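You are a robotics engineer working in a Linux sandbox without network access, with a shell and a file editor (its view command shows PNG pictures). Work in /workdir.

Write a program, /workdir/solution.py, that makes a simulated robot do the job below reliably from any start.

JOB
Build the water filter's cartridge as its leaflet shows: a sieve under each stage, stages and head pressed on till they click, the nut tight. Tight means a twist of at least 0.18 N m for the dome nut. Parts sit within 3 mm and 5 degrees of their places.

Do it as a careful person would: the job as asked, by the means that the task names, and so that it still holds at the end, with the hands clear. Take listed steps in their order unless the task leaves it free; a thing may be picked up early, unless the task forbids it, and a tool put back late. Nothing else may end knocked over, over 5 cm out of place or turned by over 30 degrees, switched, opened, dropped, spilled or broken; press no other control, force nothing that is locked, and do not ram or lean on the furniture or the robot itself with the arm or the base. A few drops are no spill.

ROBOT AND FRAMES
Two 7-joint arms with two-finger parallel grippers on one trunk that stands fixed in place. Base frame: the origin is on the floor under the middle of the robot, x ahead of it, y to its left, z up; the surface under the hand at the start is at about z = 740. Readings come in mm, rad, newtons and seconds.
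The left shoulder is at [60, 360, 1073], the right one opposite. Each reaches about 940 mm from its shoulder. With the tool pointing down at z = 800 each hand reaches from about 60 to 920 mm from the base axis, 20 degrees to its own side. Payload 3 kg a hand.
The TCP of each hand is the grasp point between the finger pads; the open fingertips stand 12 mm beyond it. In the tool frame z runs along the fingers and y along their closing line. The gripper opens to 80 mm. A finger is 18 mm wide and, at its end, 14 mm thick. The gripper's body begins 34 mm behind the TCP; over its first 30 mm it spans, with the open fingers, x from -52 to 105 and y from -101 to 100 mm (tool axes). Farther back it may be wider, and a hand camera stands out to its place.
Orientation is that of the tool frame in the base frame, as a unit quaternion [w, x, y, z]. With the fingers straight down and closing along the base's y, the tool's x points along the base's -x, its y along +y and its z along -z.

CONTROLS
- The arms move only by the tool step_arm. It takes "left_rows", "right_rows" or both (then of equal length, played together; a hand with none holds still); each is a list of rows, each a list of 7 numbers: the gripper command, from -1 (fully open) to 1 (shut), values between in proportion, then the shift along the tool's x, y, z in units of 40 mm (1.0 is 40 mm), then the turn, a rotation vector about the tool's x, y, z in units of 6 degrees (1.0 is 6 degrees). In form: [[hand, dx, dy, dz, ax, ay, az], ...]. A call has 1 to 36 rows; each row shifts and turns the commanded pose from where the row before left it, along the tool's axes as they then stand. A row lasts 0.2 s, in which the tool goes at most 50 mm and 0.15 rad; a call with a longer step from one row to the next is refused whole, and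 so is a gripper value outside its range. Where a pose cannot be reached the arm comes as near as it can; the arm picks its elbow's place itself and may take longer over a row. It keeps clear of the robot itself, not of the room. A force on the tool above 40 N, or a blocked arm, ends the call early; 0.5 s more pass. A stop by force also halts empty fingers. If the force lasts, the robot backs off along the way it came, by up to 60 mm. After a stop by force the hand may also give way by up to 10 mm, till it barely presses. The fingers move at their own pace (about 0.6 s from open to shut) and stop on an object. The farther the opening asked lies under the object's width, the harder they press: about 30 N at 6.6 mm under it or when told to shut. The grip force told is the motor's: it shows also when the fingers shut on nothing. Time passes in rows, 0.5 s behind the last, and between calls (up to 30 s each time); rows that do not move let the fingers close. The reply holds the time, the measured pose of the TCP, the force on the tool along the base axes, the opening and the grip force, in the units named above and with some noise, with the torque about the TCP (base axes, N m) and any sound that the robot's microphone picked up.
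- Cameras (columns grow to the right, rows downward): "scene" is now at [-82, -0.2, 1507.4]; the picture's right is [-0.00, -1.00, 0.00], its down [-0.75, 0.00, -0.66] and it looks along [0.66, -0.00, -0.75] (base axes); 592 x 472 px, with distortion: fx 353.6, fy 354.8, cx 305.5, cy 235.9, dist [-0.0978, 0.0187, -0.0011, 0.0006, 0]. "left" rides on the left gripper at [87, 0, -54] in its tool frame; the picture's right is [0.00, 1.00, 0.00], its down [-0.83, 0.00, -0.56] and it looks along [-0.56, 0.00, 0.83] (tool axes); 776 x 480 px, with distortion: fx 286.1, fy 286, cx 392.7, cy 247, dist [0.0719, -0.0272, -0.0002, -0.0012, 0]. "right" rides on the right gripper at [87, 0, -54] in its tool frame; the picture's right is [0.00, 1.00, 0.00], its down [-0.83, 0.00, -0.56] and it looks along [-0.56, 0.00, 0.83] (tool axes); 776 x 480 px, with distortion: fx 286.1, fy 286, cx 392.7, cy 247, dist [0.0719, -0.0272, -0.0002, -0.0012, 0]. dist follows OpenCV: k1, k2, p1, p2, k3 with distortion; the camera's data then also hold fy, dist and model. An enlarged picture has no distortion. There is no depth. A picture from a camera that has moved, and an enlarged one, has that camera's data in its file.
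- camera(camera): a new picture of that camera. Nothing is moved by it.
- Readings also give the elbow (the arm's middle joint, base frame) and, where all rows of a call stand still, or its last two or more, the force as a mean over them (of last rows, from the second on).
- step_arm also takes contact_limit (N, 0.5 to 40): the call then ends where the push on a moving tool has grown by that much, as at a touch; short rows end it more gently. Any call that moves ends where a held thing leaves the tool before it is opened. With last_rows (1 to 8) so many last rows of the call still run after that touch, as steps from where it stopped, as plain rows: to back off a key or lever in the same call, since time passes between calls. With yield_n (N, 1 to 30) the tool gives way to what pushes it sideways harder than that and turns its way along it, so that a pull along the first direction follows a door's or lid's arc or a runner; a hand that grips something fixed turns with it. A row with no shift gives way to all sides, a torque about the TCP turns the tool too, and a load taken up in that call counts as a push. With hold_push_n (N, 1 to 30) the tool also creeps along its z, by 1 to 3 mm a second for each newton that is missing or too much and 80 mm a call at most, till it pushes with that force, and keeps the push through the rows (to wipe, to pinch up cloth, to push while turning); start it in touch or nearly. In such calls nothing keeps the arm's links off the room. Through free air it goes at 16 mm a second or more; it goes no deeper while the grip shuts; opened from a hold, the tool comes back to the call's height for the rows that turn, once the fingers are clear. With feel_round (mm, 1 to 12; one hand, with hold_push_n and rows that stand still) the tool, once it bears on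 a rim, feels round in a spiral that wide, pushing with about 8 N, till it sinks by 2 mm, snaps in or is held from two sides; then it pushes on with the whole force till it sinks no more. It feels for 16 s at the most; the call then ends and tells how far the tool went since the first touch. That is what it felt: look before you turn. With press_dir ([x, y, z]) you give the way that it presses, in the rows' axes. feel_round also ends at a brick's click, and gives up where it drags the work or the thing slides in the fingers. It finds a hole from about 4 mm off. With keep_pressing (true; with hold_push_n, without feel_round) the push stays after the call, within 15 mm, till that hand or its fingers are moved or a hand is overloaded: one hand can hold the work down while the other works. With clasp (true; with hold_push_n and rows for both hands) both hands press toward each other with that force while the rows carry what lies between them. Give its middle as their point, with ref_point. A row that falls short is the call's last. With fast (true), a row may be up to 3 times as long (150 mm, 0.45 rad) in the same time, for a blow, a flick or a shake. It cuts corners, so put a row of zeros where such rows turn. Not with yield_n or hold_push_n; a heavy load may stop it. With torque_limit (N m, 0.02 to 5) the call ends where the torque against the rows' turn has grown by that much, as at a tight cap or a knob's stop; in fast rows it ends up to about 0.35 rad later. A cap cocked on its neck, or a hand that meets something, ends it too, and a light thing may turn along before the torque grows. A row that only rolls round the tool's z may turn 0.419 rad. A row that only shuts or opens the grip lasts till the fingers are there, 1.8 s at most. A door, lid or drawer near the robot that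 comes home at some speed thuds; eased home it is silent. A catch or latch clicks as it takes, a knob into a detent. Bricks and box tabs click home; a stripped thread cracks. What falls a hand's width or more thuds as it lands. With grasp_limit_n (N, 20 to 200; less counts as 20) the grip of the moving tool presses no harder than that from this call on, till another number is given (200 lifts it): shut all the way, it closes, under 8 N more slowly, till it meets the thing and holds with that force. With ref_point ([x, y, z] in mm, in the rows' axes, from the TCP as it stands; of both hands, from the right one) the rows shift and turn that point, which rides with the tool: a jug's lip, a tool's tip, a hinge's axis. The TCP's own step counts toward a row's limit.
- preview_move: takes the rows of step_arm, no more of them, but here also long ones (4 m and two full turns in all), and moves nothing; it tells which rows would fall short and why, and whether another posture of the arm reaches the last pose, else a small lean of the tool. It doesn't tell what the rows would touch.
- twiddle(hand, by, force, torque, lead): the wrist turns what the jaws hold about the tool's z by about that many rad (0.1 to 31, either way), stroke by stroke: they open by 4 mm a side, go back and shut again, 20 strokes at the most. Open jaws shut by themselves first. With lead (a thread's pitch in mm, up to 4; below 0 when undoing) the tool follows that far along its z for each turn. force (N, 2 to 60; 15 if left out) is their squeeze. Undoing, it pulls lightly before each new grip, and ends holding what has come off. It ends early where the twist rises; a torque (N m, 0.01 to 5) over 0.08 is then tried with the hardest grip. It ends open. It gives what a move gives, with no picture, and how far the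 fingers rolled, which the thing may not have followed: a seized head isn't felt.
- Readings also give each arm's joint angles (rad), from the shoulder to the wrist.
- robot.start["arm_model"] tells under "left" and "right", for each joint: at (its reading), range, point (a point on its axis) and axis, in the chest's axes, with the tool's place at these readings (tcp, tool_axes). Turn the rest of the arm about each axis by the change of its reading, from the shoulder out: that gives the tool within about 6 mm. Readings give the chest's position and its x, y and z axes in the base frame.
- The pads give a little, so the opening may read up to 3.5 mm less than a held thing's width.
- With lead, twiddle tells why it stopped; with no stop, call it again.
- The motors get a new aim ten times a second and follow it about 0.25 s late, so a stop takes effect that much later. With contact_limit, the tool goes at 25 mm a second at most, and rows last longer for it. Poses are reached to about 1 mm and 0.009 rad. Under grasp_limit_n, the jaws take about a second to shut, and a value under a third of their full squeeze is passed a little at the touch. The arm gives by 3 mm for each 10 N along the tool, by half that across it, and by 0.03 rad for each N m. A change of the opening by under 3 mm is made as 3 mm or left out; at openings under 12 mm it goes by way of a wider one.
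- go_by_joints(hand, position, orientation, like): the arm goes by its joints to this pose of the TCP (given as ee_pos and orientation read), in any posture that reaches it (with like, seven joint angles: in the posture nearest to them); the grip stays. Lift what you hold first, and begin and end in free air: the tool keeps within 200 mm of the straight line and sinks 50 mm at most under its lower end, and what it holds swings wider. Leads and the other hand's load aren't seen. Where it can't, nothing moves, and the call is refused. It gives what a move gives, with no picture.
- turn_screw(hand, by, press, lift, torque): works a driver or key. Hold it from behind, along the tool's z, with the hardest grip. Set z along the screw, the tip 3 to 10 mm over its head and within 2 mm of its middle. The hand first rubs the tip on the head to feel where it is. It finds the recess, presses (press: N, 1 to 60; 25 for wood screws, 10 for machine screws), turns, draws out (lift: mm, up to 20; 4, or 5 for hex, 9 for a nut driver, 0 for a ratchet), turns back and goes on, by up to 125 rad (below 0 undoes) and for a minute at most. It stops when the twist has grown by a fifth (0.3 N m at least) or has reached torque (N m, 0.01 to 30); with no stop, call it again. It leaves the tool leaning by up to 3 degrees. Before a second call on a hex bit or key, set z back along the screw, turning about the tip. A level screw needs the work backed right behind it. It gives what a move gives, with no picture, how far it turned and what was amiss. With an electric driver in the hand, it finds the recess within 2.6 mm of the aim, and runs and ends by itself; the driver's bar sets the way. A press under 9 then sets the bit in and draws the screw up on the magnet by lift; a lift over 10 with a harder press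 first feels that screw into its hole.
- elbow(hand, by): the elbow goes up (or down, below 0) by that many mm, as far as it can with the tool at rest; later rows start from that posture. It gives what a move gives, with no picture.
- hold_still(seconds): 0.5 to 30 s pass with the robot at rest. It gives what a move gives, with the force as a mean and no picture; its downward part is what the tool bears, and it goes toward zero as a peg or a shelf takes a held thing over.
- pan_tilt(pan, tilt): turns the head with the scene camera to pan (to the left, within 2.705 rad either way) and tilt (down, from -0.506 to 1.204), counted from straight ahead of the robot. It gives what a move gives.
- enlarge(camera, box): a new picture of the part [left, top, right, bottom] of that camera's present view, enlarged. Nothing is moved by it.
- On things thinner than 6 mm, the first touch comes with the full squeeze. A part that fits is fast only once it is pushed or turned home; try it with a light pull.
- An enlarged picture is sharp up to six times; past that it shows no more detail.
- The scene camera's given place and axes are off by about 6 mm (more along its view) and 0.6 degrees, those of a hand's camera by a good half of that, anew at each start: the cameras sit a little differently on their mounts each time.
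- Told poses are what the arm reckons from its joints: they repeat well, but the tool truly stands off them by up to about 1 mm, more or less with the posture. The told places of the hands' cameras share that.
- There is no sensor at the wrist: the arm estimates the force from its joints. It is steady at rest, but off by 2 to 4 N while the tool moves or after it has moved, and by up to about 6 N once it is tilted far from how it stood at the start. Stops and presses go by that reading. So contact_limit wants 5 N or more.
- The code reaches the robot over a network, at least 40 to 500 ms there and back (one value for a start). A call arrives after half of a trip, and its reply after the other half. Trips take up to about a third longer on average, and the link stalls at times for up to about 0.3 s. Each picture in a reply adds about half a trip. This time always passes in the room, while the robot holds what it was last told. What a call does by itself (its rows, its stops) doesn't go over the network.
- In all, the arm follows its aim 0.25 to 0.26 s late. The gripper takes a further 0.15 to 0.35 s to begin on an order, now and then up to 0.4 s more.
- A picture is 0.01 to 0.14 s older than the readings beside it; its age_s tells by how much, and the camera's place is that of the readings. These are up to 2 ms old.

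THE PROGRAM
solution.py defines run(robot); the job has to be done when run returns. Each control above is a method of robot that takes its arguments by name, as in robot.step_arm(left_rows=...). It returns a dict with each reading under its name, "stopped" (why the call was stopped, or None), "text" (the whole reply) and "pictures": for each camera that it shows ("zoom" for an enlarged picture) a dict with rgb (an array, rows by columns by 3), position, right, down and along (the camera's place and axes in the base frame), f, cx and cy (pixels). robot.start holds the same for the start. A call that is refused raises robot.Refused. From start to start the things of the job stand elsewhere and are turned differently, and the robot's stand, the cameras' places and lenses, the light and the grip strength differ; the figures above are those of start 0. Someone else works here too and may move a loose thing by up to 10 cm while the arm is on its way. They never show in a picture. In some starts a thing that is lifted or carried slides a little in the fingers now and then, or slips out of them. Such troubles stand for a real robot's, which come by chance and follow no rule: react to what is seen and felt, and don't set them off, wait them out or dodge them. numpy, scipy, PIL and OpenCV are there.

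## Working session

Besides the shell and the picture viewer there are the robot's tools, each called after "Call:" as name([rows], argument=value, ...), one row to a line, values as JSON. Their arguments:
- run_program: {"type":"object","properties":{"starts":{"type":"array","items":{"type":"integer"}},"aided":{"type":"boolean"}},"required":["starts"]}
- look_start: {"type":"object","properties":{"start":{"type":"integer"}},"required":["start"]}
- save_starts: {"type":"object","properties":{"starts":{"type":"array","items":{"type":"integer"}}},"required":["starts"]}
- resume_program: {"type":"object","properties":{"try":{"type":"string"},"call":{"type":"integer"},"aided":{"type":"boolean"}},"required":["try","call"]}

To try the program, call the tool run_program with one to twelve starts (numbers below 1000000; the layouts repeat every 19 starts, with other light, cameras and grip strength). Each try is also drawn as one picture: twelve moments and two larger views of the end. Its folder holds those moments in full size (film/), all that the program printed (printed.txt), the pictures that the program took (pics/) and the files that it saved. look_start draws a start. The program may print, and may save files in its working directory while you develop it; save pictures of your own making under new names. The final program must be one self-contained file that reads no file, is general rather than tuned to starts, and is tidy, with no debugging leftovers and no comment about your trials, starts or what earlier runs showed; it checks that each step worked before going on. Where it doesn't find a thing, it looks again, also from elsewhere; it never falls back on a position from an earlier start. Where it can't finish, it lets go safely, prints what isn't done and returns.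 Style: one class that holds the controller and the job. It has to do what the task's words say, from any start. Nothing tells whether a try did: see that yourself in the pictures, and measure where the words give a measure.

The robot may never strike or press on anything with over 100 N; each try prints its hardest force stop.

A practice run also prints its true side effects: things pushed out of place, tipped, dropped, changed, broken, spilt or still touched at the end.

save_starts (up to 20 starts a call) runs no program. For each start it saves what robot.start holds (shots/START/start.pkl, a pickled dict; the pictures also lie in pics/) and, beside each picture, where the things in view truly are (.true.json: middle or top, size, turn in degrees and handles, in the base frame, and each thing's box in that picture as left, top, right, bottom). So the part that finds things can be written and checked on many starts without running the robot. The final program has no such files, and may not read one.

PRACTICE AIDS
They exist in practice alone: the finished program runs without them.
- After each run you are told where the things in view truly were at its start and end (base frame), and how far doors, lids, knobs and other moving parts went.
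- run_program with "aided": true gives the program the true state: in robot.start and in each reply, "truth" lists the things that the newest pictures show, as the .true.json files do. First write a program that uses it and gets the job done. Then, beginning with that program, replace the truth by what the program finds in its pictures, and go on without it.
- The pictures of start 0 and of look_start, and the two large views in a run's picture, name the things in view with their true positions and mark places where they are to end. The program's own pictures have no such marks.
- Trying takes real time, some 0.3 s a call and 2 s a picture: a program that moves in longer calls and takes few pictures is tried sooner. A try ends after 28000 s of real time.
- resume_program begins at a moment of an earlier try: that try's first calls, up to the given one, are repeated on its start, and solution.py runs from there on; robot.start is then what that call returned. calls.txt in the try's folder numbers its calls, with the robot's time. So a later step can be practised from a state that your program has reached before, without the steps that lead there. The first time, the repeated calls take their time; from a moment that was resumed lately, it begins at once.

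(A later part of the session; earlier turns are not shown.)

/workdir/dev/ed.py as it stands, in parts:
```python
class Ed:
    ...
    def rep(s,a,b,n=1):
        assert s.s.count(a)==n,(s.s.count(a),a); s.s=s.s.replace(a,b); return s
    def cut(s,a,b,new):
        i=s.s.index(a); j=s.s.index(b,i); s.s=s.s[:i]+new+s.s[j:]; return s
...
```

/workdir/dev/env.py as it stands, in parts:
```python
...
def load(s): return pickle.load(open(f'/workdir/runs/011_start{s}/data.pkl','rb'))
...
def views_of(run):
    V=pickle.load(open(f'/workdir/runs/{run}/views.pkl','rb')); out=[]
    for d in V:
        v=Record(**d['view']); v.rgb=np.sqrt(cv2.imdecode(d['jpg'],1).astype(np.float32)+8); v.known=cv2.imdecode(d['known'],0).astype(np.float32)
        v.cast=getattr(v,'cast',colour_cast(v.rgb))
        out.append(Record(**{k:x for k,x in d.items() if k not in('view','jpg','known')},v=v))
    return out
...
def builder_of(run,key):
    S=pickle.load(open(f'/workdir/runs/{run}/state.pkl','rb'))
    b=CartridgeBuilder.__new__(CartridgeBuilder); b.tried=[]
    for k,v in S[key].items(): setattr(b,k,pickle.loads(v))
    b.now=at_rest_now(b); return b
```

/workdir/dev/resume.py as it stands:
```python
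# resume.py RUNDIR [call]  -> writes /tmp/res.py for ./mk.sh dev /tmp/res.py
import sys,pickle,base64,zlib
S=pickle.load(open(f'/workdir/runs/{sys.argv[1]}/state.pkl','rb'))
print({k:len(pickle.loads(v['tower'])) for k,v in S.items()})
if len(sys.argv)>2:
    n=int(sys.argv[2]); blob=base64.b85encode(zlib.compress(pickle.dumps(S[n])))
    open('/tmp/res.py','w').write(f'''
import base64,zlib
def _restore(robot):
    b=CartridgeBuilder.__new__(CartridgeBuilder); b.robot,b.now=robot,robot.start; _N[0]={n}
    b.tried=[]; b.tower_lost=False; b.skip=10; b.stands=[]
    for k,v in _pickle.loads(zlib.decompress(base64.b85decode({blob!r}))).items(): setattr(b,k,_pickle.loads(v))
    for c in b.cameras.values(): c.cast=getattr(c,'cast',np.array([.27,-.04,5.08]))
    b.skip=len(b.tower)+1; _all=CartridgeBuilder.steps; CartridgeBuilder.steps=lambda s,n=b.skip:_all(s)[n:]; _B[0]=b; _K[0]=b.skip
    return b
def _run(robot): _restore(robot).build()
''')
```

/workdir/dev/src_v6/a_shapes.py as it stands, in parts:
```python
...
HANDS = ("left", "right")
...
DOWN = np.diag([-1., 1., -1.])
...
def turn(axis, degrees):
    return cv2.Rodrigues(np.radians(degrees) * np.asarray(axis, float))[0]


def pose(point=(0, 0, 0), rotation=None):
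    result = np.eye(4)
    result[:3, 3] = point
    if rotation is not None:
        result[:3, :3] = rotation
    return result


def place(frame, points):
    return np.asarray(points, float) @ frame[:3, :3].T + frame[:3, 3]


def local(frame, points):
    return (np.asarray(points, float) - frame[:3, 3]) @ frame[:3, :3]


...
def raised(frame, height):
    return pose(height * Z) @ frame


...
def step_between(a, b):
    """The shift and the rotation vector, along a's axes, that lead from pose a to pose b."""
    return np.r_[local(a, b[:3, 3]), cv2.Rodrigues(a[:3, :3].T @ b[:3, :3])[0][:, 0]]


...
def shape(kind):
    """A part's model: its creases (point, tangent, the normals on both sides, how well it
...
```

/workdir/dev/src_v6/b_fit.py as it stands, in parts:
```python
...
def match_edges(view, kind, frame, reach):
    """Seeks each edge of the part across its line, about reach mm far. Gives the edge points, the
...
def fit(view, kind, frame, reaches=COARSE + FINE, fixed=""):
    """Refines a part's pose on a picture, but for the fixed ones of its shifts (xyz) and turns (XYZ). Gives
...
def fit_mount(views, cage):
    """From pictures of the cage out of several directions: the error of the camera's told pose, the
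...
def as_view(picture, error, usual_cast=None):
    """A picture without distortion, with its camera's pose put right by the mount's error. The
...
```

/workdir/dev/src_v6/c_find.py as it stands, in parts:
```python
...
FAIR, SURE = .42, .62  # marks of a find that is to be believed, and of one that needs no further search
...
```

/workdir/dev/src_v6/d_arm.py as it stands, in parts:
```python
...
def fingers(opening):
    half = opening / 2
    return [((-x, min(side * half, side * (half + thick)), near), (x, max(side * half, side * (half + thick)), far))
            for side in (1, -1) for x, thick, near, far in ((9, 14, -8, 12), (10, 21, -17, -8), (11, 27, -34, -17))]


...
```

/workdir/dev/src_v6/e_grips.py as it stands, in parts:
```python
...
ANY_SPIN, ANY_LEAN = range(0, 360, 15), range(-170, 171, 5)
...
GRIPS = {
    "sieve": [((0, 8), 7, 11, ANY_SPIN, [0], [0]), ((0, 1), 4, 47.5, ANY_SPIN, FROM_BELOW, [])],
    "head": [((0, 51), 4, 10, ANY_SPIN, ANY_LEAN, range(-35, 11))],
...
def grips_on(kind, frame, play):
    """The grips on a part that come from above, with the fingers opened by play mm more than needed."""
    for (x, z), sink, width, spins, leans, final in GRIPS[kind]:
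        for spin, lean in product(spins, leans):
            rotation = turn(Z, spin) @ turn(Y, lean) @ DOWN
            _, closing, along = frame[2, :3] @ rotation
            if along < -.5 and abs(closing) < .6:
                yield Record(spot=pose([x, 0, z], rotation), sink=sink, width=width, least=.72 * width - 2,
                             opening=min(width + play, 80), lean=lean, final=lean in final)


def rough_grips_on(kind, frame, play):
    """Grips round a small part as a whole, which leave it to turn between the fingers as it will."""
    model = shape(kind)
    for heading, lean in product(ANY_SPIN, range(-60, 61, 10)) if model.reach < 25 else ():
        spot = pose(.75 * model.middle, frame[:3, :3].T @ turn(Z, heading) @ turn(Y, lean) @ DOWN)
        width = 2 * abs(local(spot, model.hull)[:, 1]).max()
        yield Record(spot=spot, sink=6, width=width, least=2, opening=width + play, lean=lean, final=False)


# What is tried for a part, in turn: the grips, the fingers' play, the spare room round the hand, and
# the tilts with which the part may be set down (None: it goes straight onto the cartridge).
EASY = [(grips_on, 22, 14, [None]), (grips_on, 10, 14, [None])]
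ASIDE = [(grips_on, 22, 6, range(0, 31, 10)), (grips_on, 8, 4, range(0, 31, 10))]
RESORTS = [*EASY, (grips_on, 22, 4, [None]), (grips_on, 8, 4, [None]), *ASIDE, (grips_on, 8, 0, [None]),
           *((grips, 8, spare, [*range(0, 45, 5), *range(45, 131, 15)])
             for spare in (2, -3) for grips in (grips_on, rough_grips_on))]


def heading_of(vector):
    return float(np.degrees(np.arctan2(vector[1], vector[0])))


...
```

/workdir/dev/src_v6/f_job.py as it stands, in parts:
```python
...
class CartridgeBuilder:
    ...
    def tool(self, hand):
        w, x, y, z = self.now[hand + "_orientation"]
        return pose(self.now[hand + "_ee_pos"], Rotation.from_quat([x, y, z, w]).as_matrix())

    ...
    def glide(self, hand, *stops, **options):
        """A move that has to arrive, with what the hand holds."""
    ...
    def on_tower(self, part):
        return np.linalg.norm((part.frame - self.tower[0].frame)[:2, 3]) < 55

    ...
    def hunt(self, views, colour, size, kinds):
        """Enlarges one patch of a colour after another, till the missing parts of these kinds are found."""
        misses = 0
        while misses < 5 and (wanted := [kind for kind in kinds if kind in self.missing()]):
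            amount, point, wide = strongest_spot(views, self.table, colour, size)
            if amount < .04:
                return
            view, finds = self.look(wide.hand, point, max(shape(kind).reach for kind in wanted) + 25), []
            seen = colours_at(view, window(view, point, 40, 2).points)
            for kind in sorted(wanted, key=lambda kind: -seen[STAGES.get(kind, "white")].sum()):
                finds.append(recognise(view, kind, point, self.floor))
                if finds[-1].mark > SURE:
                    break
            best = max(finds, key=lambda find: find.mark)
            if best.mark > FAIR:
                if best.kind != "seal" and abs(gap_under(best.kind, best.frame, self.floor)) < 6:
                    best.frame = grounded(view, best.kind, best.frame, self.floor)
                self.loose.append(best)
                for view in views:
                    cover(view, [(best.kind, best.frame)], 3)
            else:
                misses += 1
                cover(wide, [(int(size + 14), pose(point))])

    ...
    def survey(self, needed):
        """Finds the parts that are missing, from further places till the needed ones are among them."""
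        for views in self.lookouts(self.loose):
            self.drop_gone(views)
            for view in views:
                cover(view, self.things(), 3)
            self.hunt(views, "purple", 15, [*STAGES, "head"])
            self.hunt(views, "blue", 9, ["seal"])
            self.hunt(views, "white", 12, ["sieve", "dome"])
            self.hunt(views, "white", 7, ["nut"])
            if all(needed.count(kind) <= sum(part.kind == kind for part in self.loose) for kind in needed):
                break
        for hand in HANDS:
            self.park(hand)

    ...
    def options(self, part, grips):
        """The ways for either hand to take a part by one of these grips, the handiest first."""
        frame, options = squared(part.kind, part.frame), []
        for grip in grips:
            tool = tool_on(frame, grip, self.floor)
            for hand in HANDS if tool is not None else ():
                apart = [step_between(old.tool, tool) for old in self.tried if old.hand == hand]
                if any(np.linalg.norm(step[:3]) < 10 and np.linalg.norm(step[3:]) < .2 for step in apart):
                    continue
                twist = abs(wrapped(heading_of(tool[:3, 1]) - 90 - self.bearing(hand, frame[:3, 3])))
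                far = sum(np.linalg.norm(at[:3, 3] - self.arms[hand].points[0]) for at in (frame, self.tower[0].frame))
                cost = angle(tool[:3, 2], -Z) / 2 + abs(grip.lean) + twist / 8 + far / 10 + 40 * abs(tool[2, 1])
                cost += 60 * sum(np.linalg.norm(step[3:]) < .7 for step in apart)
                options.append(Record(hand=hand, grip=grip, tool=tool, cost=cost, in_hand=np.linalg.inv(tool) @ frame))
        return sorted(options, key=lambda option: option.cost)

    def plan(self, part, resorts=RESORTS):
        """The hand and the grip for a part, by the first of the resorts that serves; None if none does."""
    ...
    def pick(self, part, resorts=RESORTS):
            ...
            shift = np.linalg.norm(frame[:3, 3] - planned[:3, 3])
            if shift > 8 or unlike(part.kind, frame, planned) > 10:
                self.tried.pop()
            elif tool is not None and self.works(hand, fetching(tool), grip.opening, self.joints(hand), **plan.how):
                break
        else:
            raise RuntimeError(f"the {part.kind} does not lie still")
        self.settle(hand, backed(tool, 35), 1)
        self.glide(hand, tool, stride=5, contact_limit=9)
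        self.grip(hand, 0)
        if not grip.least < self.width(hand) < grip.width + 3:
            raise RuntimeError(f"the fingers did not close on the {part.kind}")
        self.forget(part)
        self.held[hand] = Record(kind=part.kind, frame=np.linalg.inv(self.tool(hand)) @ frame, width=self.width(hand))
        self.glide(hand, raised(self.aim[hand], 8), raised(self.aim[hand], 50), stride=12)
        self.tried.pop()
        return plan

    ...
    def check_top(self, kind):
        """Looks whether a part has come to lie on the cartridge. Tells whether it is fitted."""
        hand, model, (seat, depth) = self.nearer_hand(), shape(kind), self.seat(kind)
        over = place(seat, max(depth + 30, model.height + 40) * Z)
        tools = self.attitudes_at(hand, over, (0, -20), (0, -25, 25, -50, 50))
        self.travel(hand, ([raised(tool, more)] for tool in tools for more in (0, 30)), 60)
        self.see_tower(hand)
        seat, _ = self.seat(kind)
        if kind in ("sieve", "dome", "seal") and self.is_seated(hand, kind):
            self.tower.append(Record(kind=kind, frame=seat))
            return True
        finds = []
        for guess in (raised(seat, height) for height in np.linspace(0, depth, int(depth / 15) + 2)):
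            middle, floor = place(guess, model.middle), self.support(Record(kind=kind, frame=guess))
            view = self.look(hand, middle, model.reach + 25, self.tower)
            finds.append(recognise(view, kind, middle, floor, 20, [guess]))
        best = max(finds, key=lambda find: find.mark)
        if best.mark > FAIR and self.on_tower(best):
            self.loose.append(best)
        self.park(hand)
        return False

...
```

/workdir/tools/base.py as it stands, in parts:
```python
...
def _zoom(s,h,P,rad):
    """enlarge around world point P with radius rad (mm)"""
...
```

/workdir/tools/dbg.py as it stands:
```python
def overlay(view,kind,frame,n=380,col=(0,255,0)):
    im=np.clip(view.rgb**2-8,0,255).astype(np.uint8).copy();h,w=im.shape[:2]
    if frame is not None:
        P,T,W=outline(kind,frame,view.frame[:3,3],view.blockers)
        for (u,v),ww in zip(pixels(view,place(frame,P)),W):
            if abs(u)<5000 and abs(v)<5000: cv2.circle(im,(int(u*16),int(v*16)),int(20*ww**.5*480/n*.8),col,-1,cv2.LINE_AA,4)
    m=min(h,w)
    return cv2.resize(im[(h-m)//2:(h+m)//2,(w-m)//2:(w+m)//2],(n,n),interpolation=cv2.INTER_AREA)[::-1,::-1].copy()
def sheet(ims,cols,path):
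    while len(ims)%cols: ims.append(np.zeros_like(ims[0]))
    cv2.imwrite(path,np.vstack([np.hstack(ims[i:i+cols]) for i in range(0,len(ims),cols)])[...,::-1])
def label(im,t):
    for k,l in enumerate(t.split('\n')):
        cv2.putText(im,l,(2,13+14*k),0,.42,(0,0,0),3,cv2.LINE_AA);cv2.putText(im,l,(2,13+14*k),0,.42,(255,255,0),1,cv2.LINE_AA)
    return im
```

```bash
cd /workdir && grep "hunt sieve" runs/028_start1000/log.txt | cut -c1-130; python3 - <<'E'
exec(open('/workdir/dev/ed.py').read())
with Ed('src/e_grips.py') as e:
    e.rep('"sieve": [((0, 8), 7, 11,','"sieve": [((0, 9), 7, 11,')
    e.rep('''# What is tried for a part, in turn''','''def edge_grips_on(kind, frame, play):
    """Rough grips that take a part with the pads' edges, for where something stands close beside it."""
    for grip, shift in product(rough_grips_on(kind, frame, play), (-3.5, 3.5)):
        yield Record(**{**vars(grip), "spot": grip.spot @ pose(shift * X)})


# What is tried for a part, in turn''')
    e.rep('''RESORTS = [*EASY''','''ANY_TILT = [*range(0, 45, 5), *range(45, 131, 15)]
RESORTS = [*EASY''')
    e.rep('''           *((grips, 8, spare, [*range(0, 45, 5), *range(45, 131, 15)])
             for spare in (2, -3) for grips in (grips_on, rough_grips_on))]
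''','''           *((grips, 8, spare, ANY_TILT) for spare in (2, -3) for grips in (grips_on, rough_grips_on)),
           (edge_grips_on, 6, -3, ANY_TILT), (grips_on, 5, -6, ANY_TILT), (edge_grips_on, 5, -6, ANY_TILT)]
''')
with Ed('src/f_job.py') as e:
    e.rep('''        if best.mark > FAIR and self.on_tower(best):
''','''        doubt = .13 if kind in ("dome", "nut") else 0  # they are as white as what they go onto
        if best.mark > FAIR + doubt and self.on_tower(best):
''')
E
cat > /tmp/t5.py <<'E'
exec(open('/workdir/dev/env.py').read())
run='028_start112'
S=pickle.load(open(f'/workdir/runs/{run}/state.pkl','rb')); b=builder_of(run,326)
V=pickle.load(open(f'/workdir/runs/{run}/views.pkl','rb'))
for d in V:
  if d.get('n') in(69,73,86):
    for dx in (0,5,10) if d['n']==73 else (0,):
        nut=Record(kind='nut',frame=pose([dx,0,dx*.5])@d['frame']); b.loose=[nut]; t=time.time()
        for i,r in enumerate(RESORTS):
            p=b.plan(nut,[r])
            if p: break
        if not p: print(d['n'],dx,None,time.time()-t); continue
        h=local(p.tool,place(nut.frame,shape('nut').hull))
        print(d['n'],dx,'resort',i,p.hand,p.tool[:3,3],p.tool[:3,2],round(p.grip.width,1),p.tilt,'contacts',h[h[:,1].argmax()],h[h[:,1].argmin()],f'{time.time()-t:.0f}s')
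E
OMP_NUM_THREADS=1 python3 /tmp/t5.py; python3 dev/tiles.py 028_start112 23 69 73 86
```

```text
[66s c42]   seek#20 hunt sieve mark 0.00 score 3 at [ 613.1 -316.3  798.7] tilt 133.5 vs guess [-13.    1.1  46.7]
[66s c43]   seek#22 hunt sieve mark 0.69 score 1588 at [686.2  43.3 746.6] tilt 1.6 vs guess [ 4.4 11.5 -5.4]
[66s c44]   seek#23 hunt sieve mark 0.42 score 1087 at [528.2  75.7 738.5] tilt 15.8 vs guess [ -6.7  -5.9 -13.5]
[66s c45]   seek#24 hunt sieve mark 0.75 score 2001 at [680.7 240.  750.8] tilt 0.5 vs guess [ 6.6 -1.  -1.2]
[66s c46]   seek#25 hunt sieve mark 0.76 score 1854 at [602.8  78.5 750.3] tilt 0.1 vs guess [ 2.   8.7 -1.7]
[325s c156]   seek#47 hunt sieve mark 0.71 score 1835 at [685.1  37.9 752.3] tilt 2.5 vs guess [ 5.9 -3.2  0.3]
[375s c182]   seek#53 hunt sieve mark 0.71 score 1849 at [685.2  37.9 750.8] tilt 0.3 vs guess [ 6.  -3.2 -1.2]
[475s c236]   seek#65 hunt sieve mark 0.52 score 1432 at [528.   76.  739.2] tilt 0.5 vs guess [ -7.   -5.6 -12.8]Traceback (most recent call last):
  File "/tmp/t5.py", line 3, in <module>
    S=pickle.load(open(f'/workdir/runs/{run}/state.pkl','rb')); b=builder_of(run,326)
                                                                  ~~~~~~~~~~^^^^^^^^^
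  File "<string>", line 31, in builder_of
KeyError: 326
```

View /tmp/a.png

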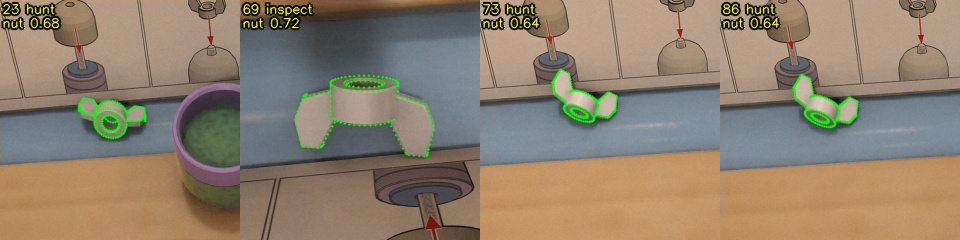

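```bash
cd /workdir && sed -i 's/and abs(gap_under(best.kind, best.frame, self.floor)) < 6:/and -9.5 < gap_under(best.kind, best.frame, self.floor) < 6:/' src/f_job.py && sed -i 's/builder_of(run,326)/builder_of(run,max(k for k in S if k<=326))/' /tmp/t5.py && OMP_NUM_THREADS=1 python3 /tmp/t5.py; grep -h -A7 "plan nut.*'w', \(4[01]\|3.\)\." runs/02[568]*/log.txt | grep "plan nut\|step . 1 .* w [0-9.]* [1-9][0-9]* " | cut -c1-170 | head -50
```

```text
69 0 resort 8 right [ 881.36 -192.2   756.69] [ 0.5   0.   -0.87] 41.3 90 contacts [-0.52 20.67 11.55] [  2.87 -20.66   9.56] 1s
73 0 resort 11 right [ 890.14 -191.74  756.69] [ 0.5   0.   -0.87] 39.7 60 contacts [-1.89 19.85 13.4 ] [ 12.92 -18.01   5.  ] 4s
73 5 resort 13 right [ 894.63 -191.74  756.78] [ 0.64  0.   -0.77] 39.7 75 contacts [-2.25 19.85 11.35] [ 13.8  -18.01   5.64] 6s
73 10 None 6.310528039932251
86 0 resort 11 right [ 889.91 -191.6   756.69] [ 0.5  -0.   -0.87] 39.7 60 contacts [-1.77 19.86 13.11] [ 13.08 -18.01   4.79] 4s
[611s c340]  plan nut ('right', 'w', 41.7, 'open', 50, 'lean', -75, 'slope', 49, 'heading', -100, 'tilt', 40, 'spare', 0) 3.2s
[626s c346]     step r 1  [ 599.8 -368.7  756.1] F [-0.8  0.5  1.4] Mz 0.0 -0.26 w 40.6 42  
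[576s c303]  plan nut ('right', 'w', 37.5, 'open', 46, 'lean', -10, 'slope', 10, 'heading', 0, 'tilt', 120, 'spare', 0) 1.6s
[592s c310]     step r 1  [ 855.2 -525.8  756.1] F [-0.3  0.9  3.3] Mz -0.17 -0.13 w 16.4 33  
[613s c321]  plan nut ('right', 'w', 36.6, 'open', 45, 'lean', -30, 'slope', 30, 'heading', -255, 'tilt', 5, 'spare', 0) 7.7s
[634s c327]     step r 1  [ 482.5 -272.3  757.7] F [ 0.7 -0.3  4.7] Mz -0.05 -0.24 w 12.5 33  
[678s c347]  plan nut ('right', 'w', 41.1, 'open', 49, 'lean', 50, 'slope', 50, 'heading', -240, 'tilt', 5, 'spare', 0) 6.0s
[697s c353]     step r 1  [ 473.5 -353.9  756.3] F [1.4 1.6 1.2] Mz -0.03 -0.15 w 38.0 33  
[116s c51]  plan nut ('right', 'w', 41.7, 'open', 50, 'lean', 15, 'slope', 16, 'heading', -47, 'tilt', 0, 'spare', 0) 0.4s
[134s c56]     step r 1  [ 683.3 -161.9  768.5] F [-1.3  0.4 -0.2] Mz -0.09 0.06 w 40.5 36  
[1680s c723]  plan nut ('right', 'w', 41.4, 'open', 49, 'lean', 30, 'slope', 30, 'heading', -180, 'tilt', 90, 'spare', -3) 1.3s
[1696s c729]     step r 1  [ 881.  -192.9  756.4] F [ 1.5 -1.9  0.4] Mz 0.14 0.08 w 39.6 44  
[773s c379]  plan nut ('right', 'w', 41.7, 'open', 64, 'lean', 0, 'slope', 1, 'heading', 64, 'tilt', 0, 'spare', 0) 0.2s
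[785s c384]     step r 1  [ 666.8 -212.4  767.4] F [ 1.9  2.  -0.3] Mz 0.13 -0.11 w 40.5 36  
[642s c317]  plan nut ('right', 'w', 41.7, 'open', 64, 'lean', 0, 'slope', 0, 'heading', -14, 'tilt', 0, 'spare', 0) 0.1s
[656s c323]     step r 1  [ 799.9 -235.   768. ] F [-0.8 -0.1  1. ] Mz -0.02 0.12 w 40.4 44  
[135s c52]  plan nut ('right', 'w', 41.7, 'open', 50, 'lean', 15, 'slope', 15, 'heading', -48, 'tilt', 0, 'spare', 0) 0.5s
[155s c57]     step r 1  [ 681.8 -160.   767.8] F [ 2.3  0.  -0.1] Mz -0.06 0.14 w 40.5 37  
[636s c328]  plan nut ('right', 'w', 41.5, 'open', 49, 'lean', 30, 'slope', 30, 'heading', -180, 'tilt', 90, 'spare', 0) 0.8s
[652s c334]     step r 1  [ 881.4 -191.9  760.2] F [-0.1 -0.3 -1.8] Mz -0.09 0.07 w 27.0 3  stopped in row 1 (right hand): the force on the tool passed its limit at 40 N 
[704s c358]  plan nut ('right', 'w', 41.7, 'open', 50, 'lean', 110, 'slope', 47, 'heading', -13, 'tilt', 60, 'spare', 0) 4.5s
[833s c411]  plan nut ('right', 'w', 41.7, 'open', 64, 'lean', 65, 'slope', 59, 'heading', 82, 'tilt', 10, 'spare', 0) 1.5s
```

```bash
cd /workdir && python3 - <<'E'
exec(open('/workdir/dev/ed.py').read())
with Ed('src/e_grips.py') as e:
    e.cut('def rough_grips_on','# What is tried for a part, in turn','''def rough_grips_on(kind, frame, play):
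    """Grips round a small part as a whole, which leave it to turn between the fingers as it will."""
    model = shape(kind)
    for heading, lean, shift in product(ANY_SPIN, range(-60, 61, 10), (0, -4, 4)) if model.reach < 25 else ():
        spot = pose(.75 * model.middle, frame[:3, :3].T @ turn(Z, heading)) @ pose(shift * X, turn(Y, lean) @ DOWN)
        width = 2 * abs(local(spot, model.hull)[:, 1]).max()
        yield Record(spot=spot, sink=6, width=width, least=2, opening=width + play, lean=lean, final=False, rough=True)


def bite(kind, in_hand):
    """How far the fingertips reach past the widest place of a part between them."""
    x, y, z = place(in_hand, shape(kind).skin[::7]).T
    return 12 - max(z[np.argmax(side * y - .15 * z - 99 * (abs(x) > 9))] for side in (1, -1))


''')
    e.rep("lean=lean, final=lean in final)","lean=lean, final=lean in final, rough=False)")
    e.cut('# What is tried for a part, in turn','def heading_of','''# What is tried for a part, in turn: the grips, the fingers' play, the spare room round the hand, and
# the tilts with which the part may be set down (None: it goes straight onto the cartridge).
EASY = [(grips_on, 22, 14, [None]), (grips_on, 10, 14, [None])]
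ASIDE = [(grips_on, 22, 6, range(0, 31, 10)), (grips_on, 8, 4, range(0, 31, 10))]
RESORTS = [*EASY, (grips_on, 22, 4, [None]), (grips_on, 8, 4, [None]), *ASIDE, (grips_on, 8, 0, [None]),
           *((grips, 8, spare, [*range(0, 45, 5), *range(45, 131, 15)])
             for spare in (2, -3, -7) for grips in (grips_on, rough_grips_on))]


''')
with Ed('src/f_job.py') as e:
    e.rep('''                options.append(Record(hand=hand, grip=grip, tool=tool, cost=cost, in_hand=np.linalg.inv(tool) @ frame))
''','''                options.append(Record(hand=hand, grip=grip, tool=tool, cost=cost - 10 * depth, in_hand=in_hand))
''')
    e.rep('''            for hand in HANDS if tool is not None else ():
''','''            if tool is None:
                continue
            in_hand = np.linalg.inv(tool) @ frame
            depth = min(bite(part.kind, in_hand), 5) if grip.rough else 5
            for hand in HANDS if depth > 0 else ():
''')
    e.rep('''        self.glide(hand, tool, stride=5, contact_limit=9)
        self.grip(hand, 0)
''','''        self.glide(hand, raised(tool, -1 if grip.rough else 0), stride=5, contact_limit=9)
        self.grip(hand, 0)
''')
E
sed -n 70,102p src/e_grips.py; sed -i "s/'contacts',/'bite',bite('nut',p.in_hand).round(1),/" /tmp/t5.py; OMP_NUM_THREADS=1 python3 /tmp/t5.py; cat dev/shake.py | head -40
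```

```text
                             opening=min(width + play, 80), lean=lean, final=lean in final, rough=False)


def rough_grips_on(kind, frame, play):
    """Grips round a small part as a whole, which leave it to turn between the fingers as it will."""
    model = shape(kind)
    for heading, lean, shift in product(ANY_SPIN, range(-60, 61, 10), (0, -4, 4)) if model.reach < 25 else ():
        spot = pose(.75 * model.middle, frame[:3, :3].T @ turn(Z, heading)) @ pose(shift * X, turn(Y, lean) @ DOWN)
        width = 2 * abs(local(spot, model.hull)[:, 1]).max()
        yield Record(spot=spot, sink=6, width=width, least=2, opening=width + play, lean=lean, final=False, rough=True)


def bite(kind, in_hand):
    """How far the fingertips reach past the widest place of a part between them."""
    x, y, z = place(in_hand, shape(kind).skin[::7]).T
    return 12 - max(z[np.argmax(side * y - .15 * z - 99 * (abs(x) > 9))] for side in (1, -1))


# What is tried for a part, in turn: the grips, the fingers' play, the spare room round the hand, and
# the tilts with which the part may be set down (None: it goes straight onto the cartridge).
EASY = [(grips_on, 22, 14, [None]), (grips_on, 10, 14, [None])]
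ASIDE = [(grips_on, 22, 6, range(0, 31, 10)), (grips_on, 8, 4, range(0, 31, 10))]
RESORTS = [*EASY, (grips_on, 22, 4, [None]), (grips_on, 8, 4, [None]), *ASIDE, (grips_on, 8, 0, [None]),
           *((grips, 8, spare, [*range(0, 45, 5), *range(45, 131, 15)])
             for spare in (2, -3, -7) for grips in (grips_on, rough_grips_on))]


def heading_of(vector):
    return float(np.degrees(np.arctan2(vector[1], vector[0])))


def wrapped(degrees):
    return (degrees + 180) % 360 - 180
69 0 resort 8 right [ 881.46 -192.97  756.69] [ 0.48  0.13 -0.87] 41.1 90 bite 0.8 [-5.22 20.57  8.84] [  7.37 -18.86  12.16] 1s
73 0 None 7.051966667175293
73 5 None 7.672530651092529
73 10 None 7.750511169433594
86 0 resort 12 right [ 892.22 -192.6   756.78] [ 0.62  0.17 -0.77] 42.3 75 bite 0.2 [-3.32 21.13 15.6 ] [  8.27 -16.6    6.27] 7s
__name__='x'
exec(open('/workdir/dev/sim.py').read())
def shaken(seed):
    n=seed%19; rng=np.random.default_rng(seed); parts,B,L=deepcopy(LAY[n]); moved=[]
    floor=lambda p:np.where((abs(local(B,p)[...,0])<140)&(abs(local(B,p)[...,1])<340),752.,740.)
    for i in rng.permutation(len(parts))[:5]:
        k,F=parts[i]
        if k=='cage': continue
        for _ in range(50):
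            m=place(F,shape(k).middle)+turn(Z,rng.uniform(0,360))@X*rng.uniform(30,100)
            tilt={'nut':124,'head':113,'sieve':154,'seal':0}.get(k,rng.choice([90,90,90,180])) if rng.random()<.4 else 0
            R=turn(Z,rng.uniform(0,360))@turn(X,tilt); G=pose(m-R@shape(k).middle,R); P=place(G,shape(k).hull)
            if np.ptp(floor(P))>0: continue
            G=raised(G,-np.min(P[:,2]-floor(P))); P=place(G,shape(k).hull)
            if clearance([q for j,q in enumerate(parts) if j!=i]+[(((0,-230,-5),(60,230,305)),l) for l in L],P[None])[0]>8 and P[:,0].min()>350:
                parts[i]=(k,G); moved.append(f'{k.split()[0]}{tilt}'); break
    return n,parts,moved
if sys.argv[0].endswith('shake.py'):
  for seed in map(int,sys.argv[1:]):
    n,parts,moved=shaken(seed); print(seed,*moved,end=': '); b=dry(n,parts)
    if b.notes[-1]=='GAVE UP': pickle.dump(([(p.kind,p.frame) for p in b.tower+b.loose]+b.parts,b.B,b.L),open(f'/tmp/fail{seed}.pkl','wb'))
```

```bash
cd /workdir && python3 - <<'E'
exec(open('/workdir/dev/ed.py').read())
with Ed('src/f_job.py') as e:
    e.rep("for hand in HANDS if depth > 0 else ():","for hand in HANDS:")
E
OMP_NUM_THREADS=1 python3 /tmp/t5.py; python3 dev/resume.py 028_start112; K=$(python3 -c "
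import pickle;print(max(k for k in pickle.load(open('runs/028_start112/state.pkl','rb')) if k<=326))"); python3 dev/resume.py 028_start112 $K >/dev/null; sed -i 's/b.skip=len(b.tower)+1;/b.skip=len(b.tower)+1; b.aim={h:b.tool(h) for h in HANDS};/' /tmp/res.py; ./mk.sh dev /tmp/res.py
```

```text
69 0 resort 8 right [ 881.46 -192.97  756.69] [ 0.48  0.13 -0.87] 41.1 90 bite 0.8 [-5.22 20.57  8.84] [  7.37 -18.86  12.16] 2s
73 0 resort 10 right [ 889.17 -191.74  756.69] [ 0.5   0.   -0.87] 39.7 60 bite -4.6 [-1.05 19.85 13.89] [ 13.76 -18.01   5.48] 6s
73 5 resort 12 right [ 894.17 -191.74  758.62] [ 0.5   0.   -0.87] 39.7 60 bite -4.1 [-0.77 19.85 13.4 ] [ 14.04 -18.01   4.99] 10s
73 10 None 9.930455923080444
86 0 resort 10 right [ 888.94 -191.6   756.69] [ 0.5  -0.   -0.87] 39.7 60 bite -4.3 [-0.93 19.86 13.6 ] [ 13.92 -18.01   5.28] 6s
{49: 1, 83: 1, 103: 2, 127: 3, 147: 4, 164: 5, 188: 6, 210: 7, 232: 8, 254: 9, 274: 10, 304: 11, 325: 12, 428: 12}
1851 solution.py
```

Call:
resume_program(try="028_start112", call=342)

```text
start 112: the program ran to its end; ended at 990 s after 148 calls; force stops 1, the hardest at 40 N; side effects: none; picture: runs/029_start112/film.png
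truly, at the start (base frame, mm): sieve disc middle [690.0, 77.0, 758.0], turned -86.0 degrees; sieve disc middle [679.0, 161.0, 758.0], turned -86.0 degrees; sieve disc middle [603.0, 101.0, 758.0], turned -86.0 degrees; sieve disc middle [527.0, 174.0, 753.0], turned -133.0 degrees; rubber seal middle [630.0, -188.0, 762.0], turned -86.0 degrees; ceramic dome middle [721.0, -329.0, 774.0], turned 88.0 degrees; clay bead stage middle [821.0, -372.0, 775.0], turned 89.0 degrees; sand stage middle [636.0, 305.0, 770.0], turned -106.0 degrees; zeolite stage middle [843.0, -266.0, 775.0], turned 68.0 degrees; carbon stage middle [788.0, 128.0, 775.0], turned 118.0 degrees; cartridge head middle [480.0, 93.0, 760.0], turned -178.0 degrees; dome nut middle [887.0, -192.0, 749.0], turned -94.0 degrees; mineral stone cage middle [704.0, -47.0, 784.0], turned -86.0 degrees; filter parts board middle [704.0, -47.0, 750.0], turned -86.0 degrees
truly, at the end (base frame, mm): sieve disc middle [705.0, -46.0, 808.0], turned -16.0 degrees; sieve disc middle [706.0, -46.0, 879.0], turned -107.0 degrees; sieve disc middle [706.0, -47.0, 844.0], turned -88.0 degrees; sieve disc middle [705.0, -46.0, 914.0], turned -127.0 degrees; rubber seal middle [707.0, -46.0, 974.0], turned -91.0 degrees; ceramic dome middle [706.0, -47.0, 999.0], turned 109.0 degrees; clay bead stage middle [706.0, -46.0, 829.0], turned 100.0 degrees; sand stage middle [706.0, -46.0, 864.0], turned -52.0 degrees; zeolite stage middle [706.0, -46.0, 899.0], turned 91.0 degrees; carbon stage middle [706.0, -46.0, 934.0], turned 98.0 degrees; cartridge head middle [706.0, -46.0, 988.0], turned 69.0 degrees; dome nut middle [706.0, -46.0, 1032.0], turned -72.0 degrees
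The cartridge is built.
```

```bash
cd /workdir && grep -c "passed its limit" runs/029_start112/log.txt; grep -A6 "plan nut" runs/029_start112/log.txt | grep "plan\|contact_limit\| w [0-9.]* [1-9][0-9]* " | cut -c1-150; grep -h " mount " runs/02[68]*/log.txt | awk '{printf "%s ", $NF}'; echo; grep " mount " runs/028_start99/log.txt; head -48 runs/027_start99/calls.txt | awk '{printf "%s ", substr($4,1,4)}'; ls runs/027_start99/pics | grep png | head -24 | tr '\n' ' '; grep -h "is_seated sieve" runs/02[68]*/log.txt | awk '{print $7}' | sort -n | head -8 | tr '\n' ' '; grep -h "is_seated sieve" runs/02[68]*/log.txt | sed 's/.*tilt//' | sort -n | tail -4
```

```text
0
[687s c334]  plan nut ('right', 'w', 39.7, 'open', 48, 'lean', 30, 'slope', 30, 'heading', -180, 'tilt', 60, 'spare', -3) 6.7s
[701s c336]  plan nut ('right', 'w', 42.2, 'open', 50, 'lean', 30, 'slope', 30, 'heading', -165, 'tilt', 60, 'spare', -7) 10.4s
[721s c340]     step r 8 {'contact_limit': 9} [ 889.4 -193.6  756. ] F [ 2.4  0.6 -1.3] Mz 0.0 0.06 w 50.9 0  
[722s c341]     step r 1  [ 890.2 -193.8  759.2] F [3.9 0.4 3.2] Mz -0.02 0.0 w 19.2 36  
[724s c342]     step r 5  [ 888.8 -193.4  805. ] F [ 1.7  0.2 -1. ] Mz -0.02 -0.06 w 19.2 36  
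[751s c353]  plan nut ('left', 'w', 41.7, 'open', 50, 'lean', -75, 'slope', 48, 'heading', -179, 'tilt', 40, 'spare', 0) 4.0s
[766s c357]     step l 8 {'contact_limit': 9} [ 477.4 -253.4  756.7] F [-1.9 -1.1  1.4] Mz -0.22 0.03 w 49.6 0  
[768s c358]     step l 1  [ 477.3 -253.6  756.7] F [-1.7 -1.1  1.5] Mz -0.21 0.02 w 40.7 36  
[770s c359]     step l 5  [ 477.1 -254.2  806.8] F [-2.6 -1.3 -0.3] Mz -0.38 0.02 w 40.7 36  
[793s c370]  plan nut ('right', 'w', 19.0, 'open', 41, 'lean', 0, 'slope', 0, 'heading', 33, 'tilt', None, 'spare', 0) 0.1s
[804s c375]     step r 8 {'contact_limit': 9} [ 471.7 -220.7  753.2] F [ 1.6 -0.7 -0.7] Mz 0.03 0.04 w 41.0 0  
[805s c376]     step r 1  [ 471.7 -220.7  753.2] F [ 1.7 -0.6 -0.6] Mz 0.03 0.03 w 18.8 36  
0.75 0.76 0.67 0.76 0.75 0.74 0.69 0.73 0.79 0.7 0.71 0.73 0.74 0.76 0.76 0.66 0.74 0.69 0.79 0.78 0.71 0.76 0.76 0.75 0.75 0.75 0.74 0.78 0.76 0.76 0.72 0.73 0.71 0.73 0.79 0.72 0.8 0.75 0.79 0.76 0.75 0.56 0.76 0.72 0.77 0.77 0.69 0.75 
[26s c17] mount [-0.7 -3.6 -2.2] [-0.8, 0.03, 0.29] [645.2 -65.5 752. ] 0.69
[41s c25] mount [ 0.6 -1.8 -3.3] [-0.21, -0.0, -0.28] [645.6 -65.1 752. ] 0.75
step step step step enla enla enla enla enla enla step step enla step enla step enla step go_b step enla step enla step enla step go_b step step enla enla enla enla enla enla step step enla step enla step enla step go_b step enla step enla 000_left.png 000_right.png 000_scene.png 007_zoom.png 008_zoom.png 009_zoom.png 010_zoom.png 011_zoom.png 013_zoom.png 017_zoom.png 019_zoom.png 022_zoom.png 027_zoom.png 030_zoom.png 032_zoom.png 039_zoom.png 040_zoom.png 041_zoom.png 042_zoom.png 043_zoom.png 045_zoom.png 049_zoom.png 051_zoom.png 054_zoom.png 0.04 0.12 0.15 0.15 0.16 0.16 0.55 0.56  3.1 vs guess [-2.4 -0.6  2.6] 3
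 3.3 vs guess [-2.2 -0.7  2.5] 3
 4.0 vs guess [-1.7 -0.8  2.1] 4
 16.2 vs guess [-2.9  1.8  5.8] 16
```

```bash
cd /workdir && cat > /tmp/t6.py <<'E'
exec(open('/workdir/dev/env.py').read())
def view(run,n):
    f=f'/workdir/runs/{run}/pics/{n:03d}_zoom.json'; p=json.load(open(f)); p['rgb']=cv2.imread(f.replace('.json','.png'))[...,::-1]
    v=as_view(p,np.eye(4)); tool=v.told@np.linalg.inv(b.cameras['right'].at); v.blockers=[(box,tool) for box in fingers(80)]; return v
S=pickle.load(open('/workdir/runs/028_start99/state.pkl','rb')); b=builder_of('028_start99',min(S))
sets=[('027_99',[view('027_start99',n) for n in (12 if 0 else 13,27,30,32)],pose([645.2,-65.5,752]))]
V=[d for d in views_of('028_start98') if d.tag=='mount']; sets.append(('028_98',[d.v for d in V[4:8]],V[4].frame))
ims=[]
for name,vs,c in sets:
    for d in (0*X,4*X,-4*X,4*Y,-4*Y):
        t=time.time(); e,cg,s=fit_mount(vs,pose(d)@c); print(name,d,e[:3,3],np.degrees(step_between(np.eye(4),e)[3:]),cg[:2,3],round(s,2),f'{time.time()-t:.1f}s')
        if not d.any(): ims.append(np.hstack([overlay(v,'cage',cg,300) for v in vs]))
cv2.imwrite('/tmp/a.png',np.vstack(ims))
E
OMP_NUM_THREADS=1 python3 /tmp/t6.py
```

```text
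027_99 [0. 0. 0.] [ 0.13 -2.82 -3.62] [-0.6  -0.03 -0.58] [646.61 -65.7 ] 0.48 0.7s
027_99 [4. 0. 0.] [ 0.13 -2.82 -3.62] [-0.6  -0.03 -0.58] [646.61 -65.7 ] 0.48 0.6s
027_99 [-4. -0. -0.] [ 0.13 -2.82 -3.62] [-0.6  -0.03 -0.58] [646.61 -65.7 ] 0.48 0.6s
027_99 [0. 4. 0.] [ 0.13 -2.82 -3.62] [-0.6  -0.03 -0.58] [646.61 -65.7 ] 0.48 0.6s
027_99 [-0. -4. -0.] [ 0.13 -2.82 -3.62] [-0.6  -0.03 -0.58] [646.61 -65.7 ] 0.48 0.7s
028_98 [0. 0. 0.] [-0.42  2.64  7.79] [0.18 0.06 0.31] [651.74  37.07] 0.76 0.6s
028_98 [4. 0. 0.] [-0.42  2.64  7.79] [0.18 0.06 0.31] [651.74  37.07] 0.76 0.6s
028_98 [-4. -0. -0.] [-0.42  2.64  7.79] [0.18 0.06 0.31] [651.74  37.07] 0.76 0.6s
028_98 [0. 4. 0.] [-0.42  2.64  7.79] [0.18 0.06 0.31] [651.74  37.07] 0.76 0.6s
028_98 [-0. -4. -0.] [-0.42  2.64  7.79] [0.18 0.06 0.31] [651.74  37.07] 0.76 0.6s
```

View /tmp/a.png

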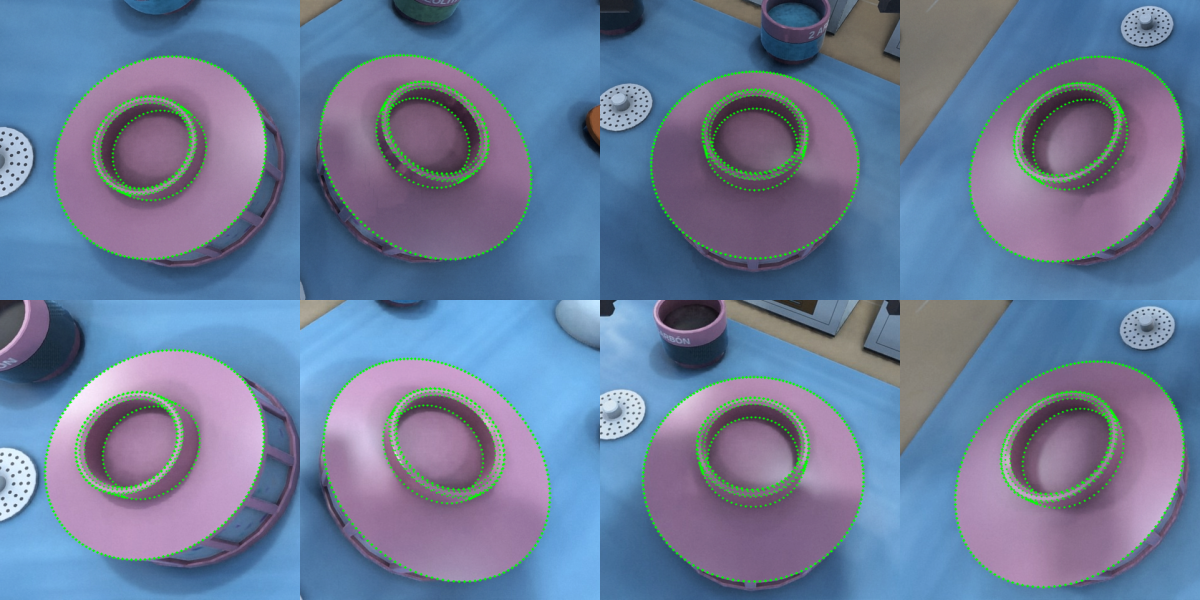

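```bash
cd /workdir && python3 - <<'E'
s=open('/tmp/t6.py').read().replace("views_of('028_start98')","views_of('028_start102')").replace("'028_98'","'028_102'")
s=s[:s.index('ims=[]')]+'''
sets.append(('027_99 b',[view('027_start99',n) for n in (45,59,62,64)],sets[0][2])) if 0 else 0
for name,vs,c in sets:
    for k in (None,0,1,2,3):
        e,cg,s=fit_mount([v for i,v in enumerate(vs) if i!=k],c); o=[]
        for v in vs:
            v.frame=v.told@e; _,_,_,w,m=match_edges(v,'cage',cg,.3); f=fit(v,'cage',cg); o.append((round(float(w@m/(w.sum()+5)),2),(f[0]-cg)[:3,3].round(1).tolist() if v is vs[k or 0] else ''))
        print(name,k,e[:3,3],np.degrees(step_between(np.eye(4),e)[3:]),o)
'''
open('/tmp/t6.py','w').write(s)
E
OMP_NUM_THREADS=1 python3 /tmp/t6.py; sed -n 1,27p runs/028_start102/log.txt | cut -c1-150; sed -n 8,26p runs/027_start99/calls.txt | tr '\n' ';'
```

```text
027_99 None [ 0.13 -2.82 -3.62] [-0.6  -0.03 -0.58] [(0.78, [-0.2, -0.2, 0.5]), (0.68, ''), (0.45, ''), (0.77, '')]
027_99 0 [-1.59 -1.25 -3.23] [-0.17  0.45 -1.05] [(0.21, [-4.3, 2.4, 1.0]), (0.78, ''), (0.75, ''), (0.81, '')]
027_99 1 [ 1.03 -2.3  -3.67] [-0.25 -0.14 -0.19] [(0.8, ''), (0.24, [0.6, 2.1, -0.1]), (0.76, ''), (0.82, '')]
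027_99 2 [-0.55 -2.29 -3.31] [-0.45  0.08 -0.4 ] [(0.78, ''), (0.75, ''), (0.28, [0.2, -1.1, 0.2]), (0.8, '')]
027_99 3 [ 0.11 -0.99 -2.73] [-0.33  0.03 -0.24] [(0.81, ''), (0.76, ''), (0.75, ''), (0.29, [-1.7, 1.2, 0.4])]
028_102 None [ 3.48 -1.43 -5.34] [ 0.04 -0.4   0.36] [(0.73, [0.4, 0.8, -1.2]), (0.59, ''), (0.68, ''), (0.55, '')]
028_102 0 [-0.3  -1.71 -5.57] [ 0.01  0.54 -0.11] [(0.2, [-0.4, 4.0, -2.9]), (0.76, ''), (0.75, ''), (0.82, '')]
028_102 1 [ 3.79 -1.14 -6.65] [ 0.33 -0.54  0.69] [(0.72, ''), (0.22, [-0.7, 2.5, 1.5]), (0.65, ''), (0.78, '')]
028_102 2 [ 2.26 -0.   -5.26] [ 0.47 -0.22  0.72] [(0.73, ''), (0.7, ''), (0.27, [0.8, -1.1, -0.2]), (0.76, '')]
028_102 3 [ 3.26  0.06 -4.76] [ 0.3  -0.32  0.65] [(0.7, ''), (0.69, ''), (0.71, ''), (0.28, [-1.9, 1.2, -0.7])]
[2s c1]     step l 6  [ 399.7  450.8 1099.8] F [ 1.4  0.9 -0.3] Mz -0.2 0.12 w 80.0 0  
[5s c2]     step r 8  [ 400.  -449.4 1099.9] F [-0.2  0.6  0.4] Mz -0.05 0.07 w 80.0 0  
[5s c2] find_tower
[8s c3]     step l 8  [ 599.1  211.8 1149.5] F [ 2.5 -0.7  0. ] Mz -0.27 0.09 w 80.0 0  
[10s c4]     step r 7  [ 600.1 -269.6 1150.2] F [-0.5 -0.3 -0.2] Mz -0.16 0.18 w 80.0 0  
[10s c6]  board (np.float64(139.81640625), np.float64(340.6132507324219), 0) [648.8 -39.4] 5.5 [(array([804.9, 206.6]), 5.5), (array([ 852.8, -250.9])
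[10s c7]   seek#0 find_tower cage mark 0.79 score 9914 at [652.7 -40.9 747.9] tilt 0.0 vs guess [ 2.1  5.4 -4.1]
[10s c8]  tower#1 cage [652.8 -40.7 747.8] 0.82
[20s c11]     step r 7  [ 400.1 -449.3 1099.5] F [0.4 0.5 0. ] Mz -0.26 0.02 w 80.0 0  
[20s c11] calibrate left
[24s c12]     step l 14  [724.6 -78.7 937.3] F [ 0.2 -0.2  0.4] Mz -0.12 0.23 w 80.0 0  
[27s c14]     step l 9  [651.5 -38.3 907.6] F [ 2.3 -0.5  0.6] Mz -0.09 0.03 w 80.0 0  
[31s c16]     step l 9  [715.  -93.5 937.4] F [1.8 0.1 0.7] Mz -0.15 0.06 w 80.0 0  
[31s c17] mount [-3.1  5.2 -3.8] [0.2, -0.02, 0.29] [651.1 -40.7 752. ] 0.75
[37s c18]     step l 15  [ 399.9  450.5 1099.3] F [ 1.9 -0.3  0.3] Mz -0.16 0.03 w 80.0 0  
[38s c19]     go_by_joints None
[38s c19] calibrate right
[42s c20]     step r 13  [719.1   6.6 941.5] F [ 0.   0.8 -0.6] Mz 0.03 0.02 w 80.0 0  
[45s c22]     step r 9  [651.1 -40.2 911.5] F [-0.1  1.2 -1.1] Mz -0.07 0.02 w 80.0 0  
[48s c24]     step r 9  [728.3  -9.  941. ] F [-0.4  0.7 -0.8] Mz -0.03 -0.02 w 80.0 0  
[48s c25] mount [ 3.6 -1.4 -5.5] [0.07, -0.42, 0.37] [651.2 -40.9 752. ] 0.56
[54s c26]     step r 13  [ 401.5 -449.7 1100.4] F [0.1 0.1 0.2] Mz -0.13 0.01 w 80.0 0  
[56s c27]     go_by_joints None
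[58s c28]     step l 8  [ 600.7  200.6 1149.5] F [1.2 0.2 0.2] Mz -0.15 0.09 w 80.0 0  
[60s c29]     step r 6  [ 600.6 -279.6 1150.1] F [-0.7  0.3  0.1] Mz -0.25 0.14 w 80.0 0  
[60s c31]  board (np.float64(140.2800750732422), np.float64(339.87713623046875), 0) [649.7 -41.8] 5.1 [(array([805.6, 203.2]), 5.1), (array([ 852.9, -
[60s c31] survey
8 14.5 s enlarge;9 15.6 s enlarge;10 15.7 s enlarge;11 18.5 s step_arm;12 22.7 s step_arm;13 22.7 s enlarge;14 25.2 s step_arm;15 25.2 s enlarge;16 27.7 s step_arm;17 27.8 s enlarge;18 32.3 s step_arm;19 33.7 s go_by_joints;20 36.9 s step_arm;21 37.0 s enlarge;22 39.4 s step_arm;23 39.5 s enlarge;24 42.4 s step_arm;25 42.6 s enlarge;26 46.8 s step_arm;
```

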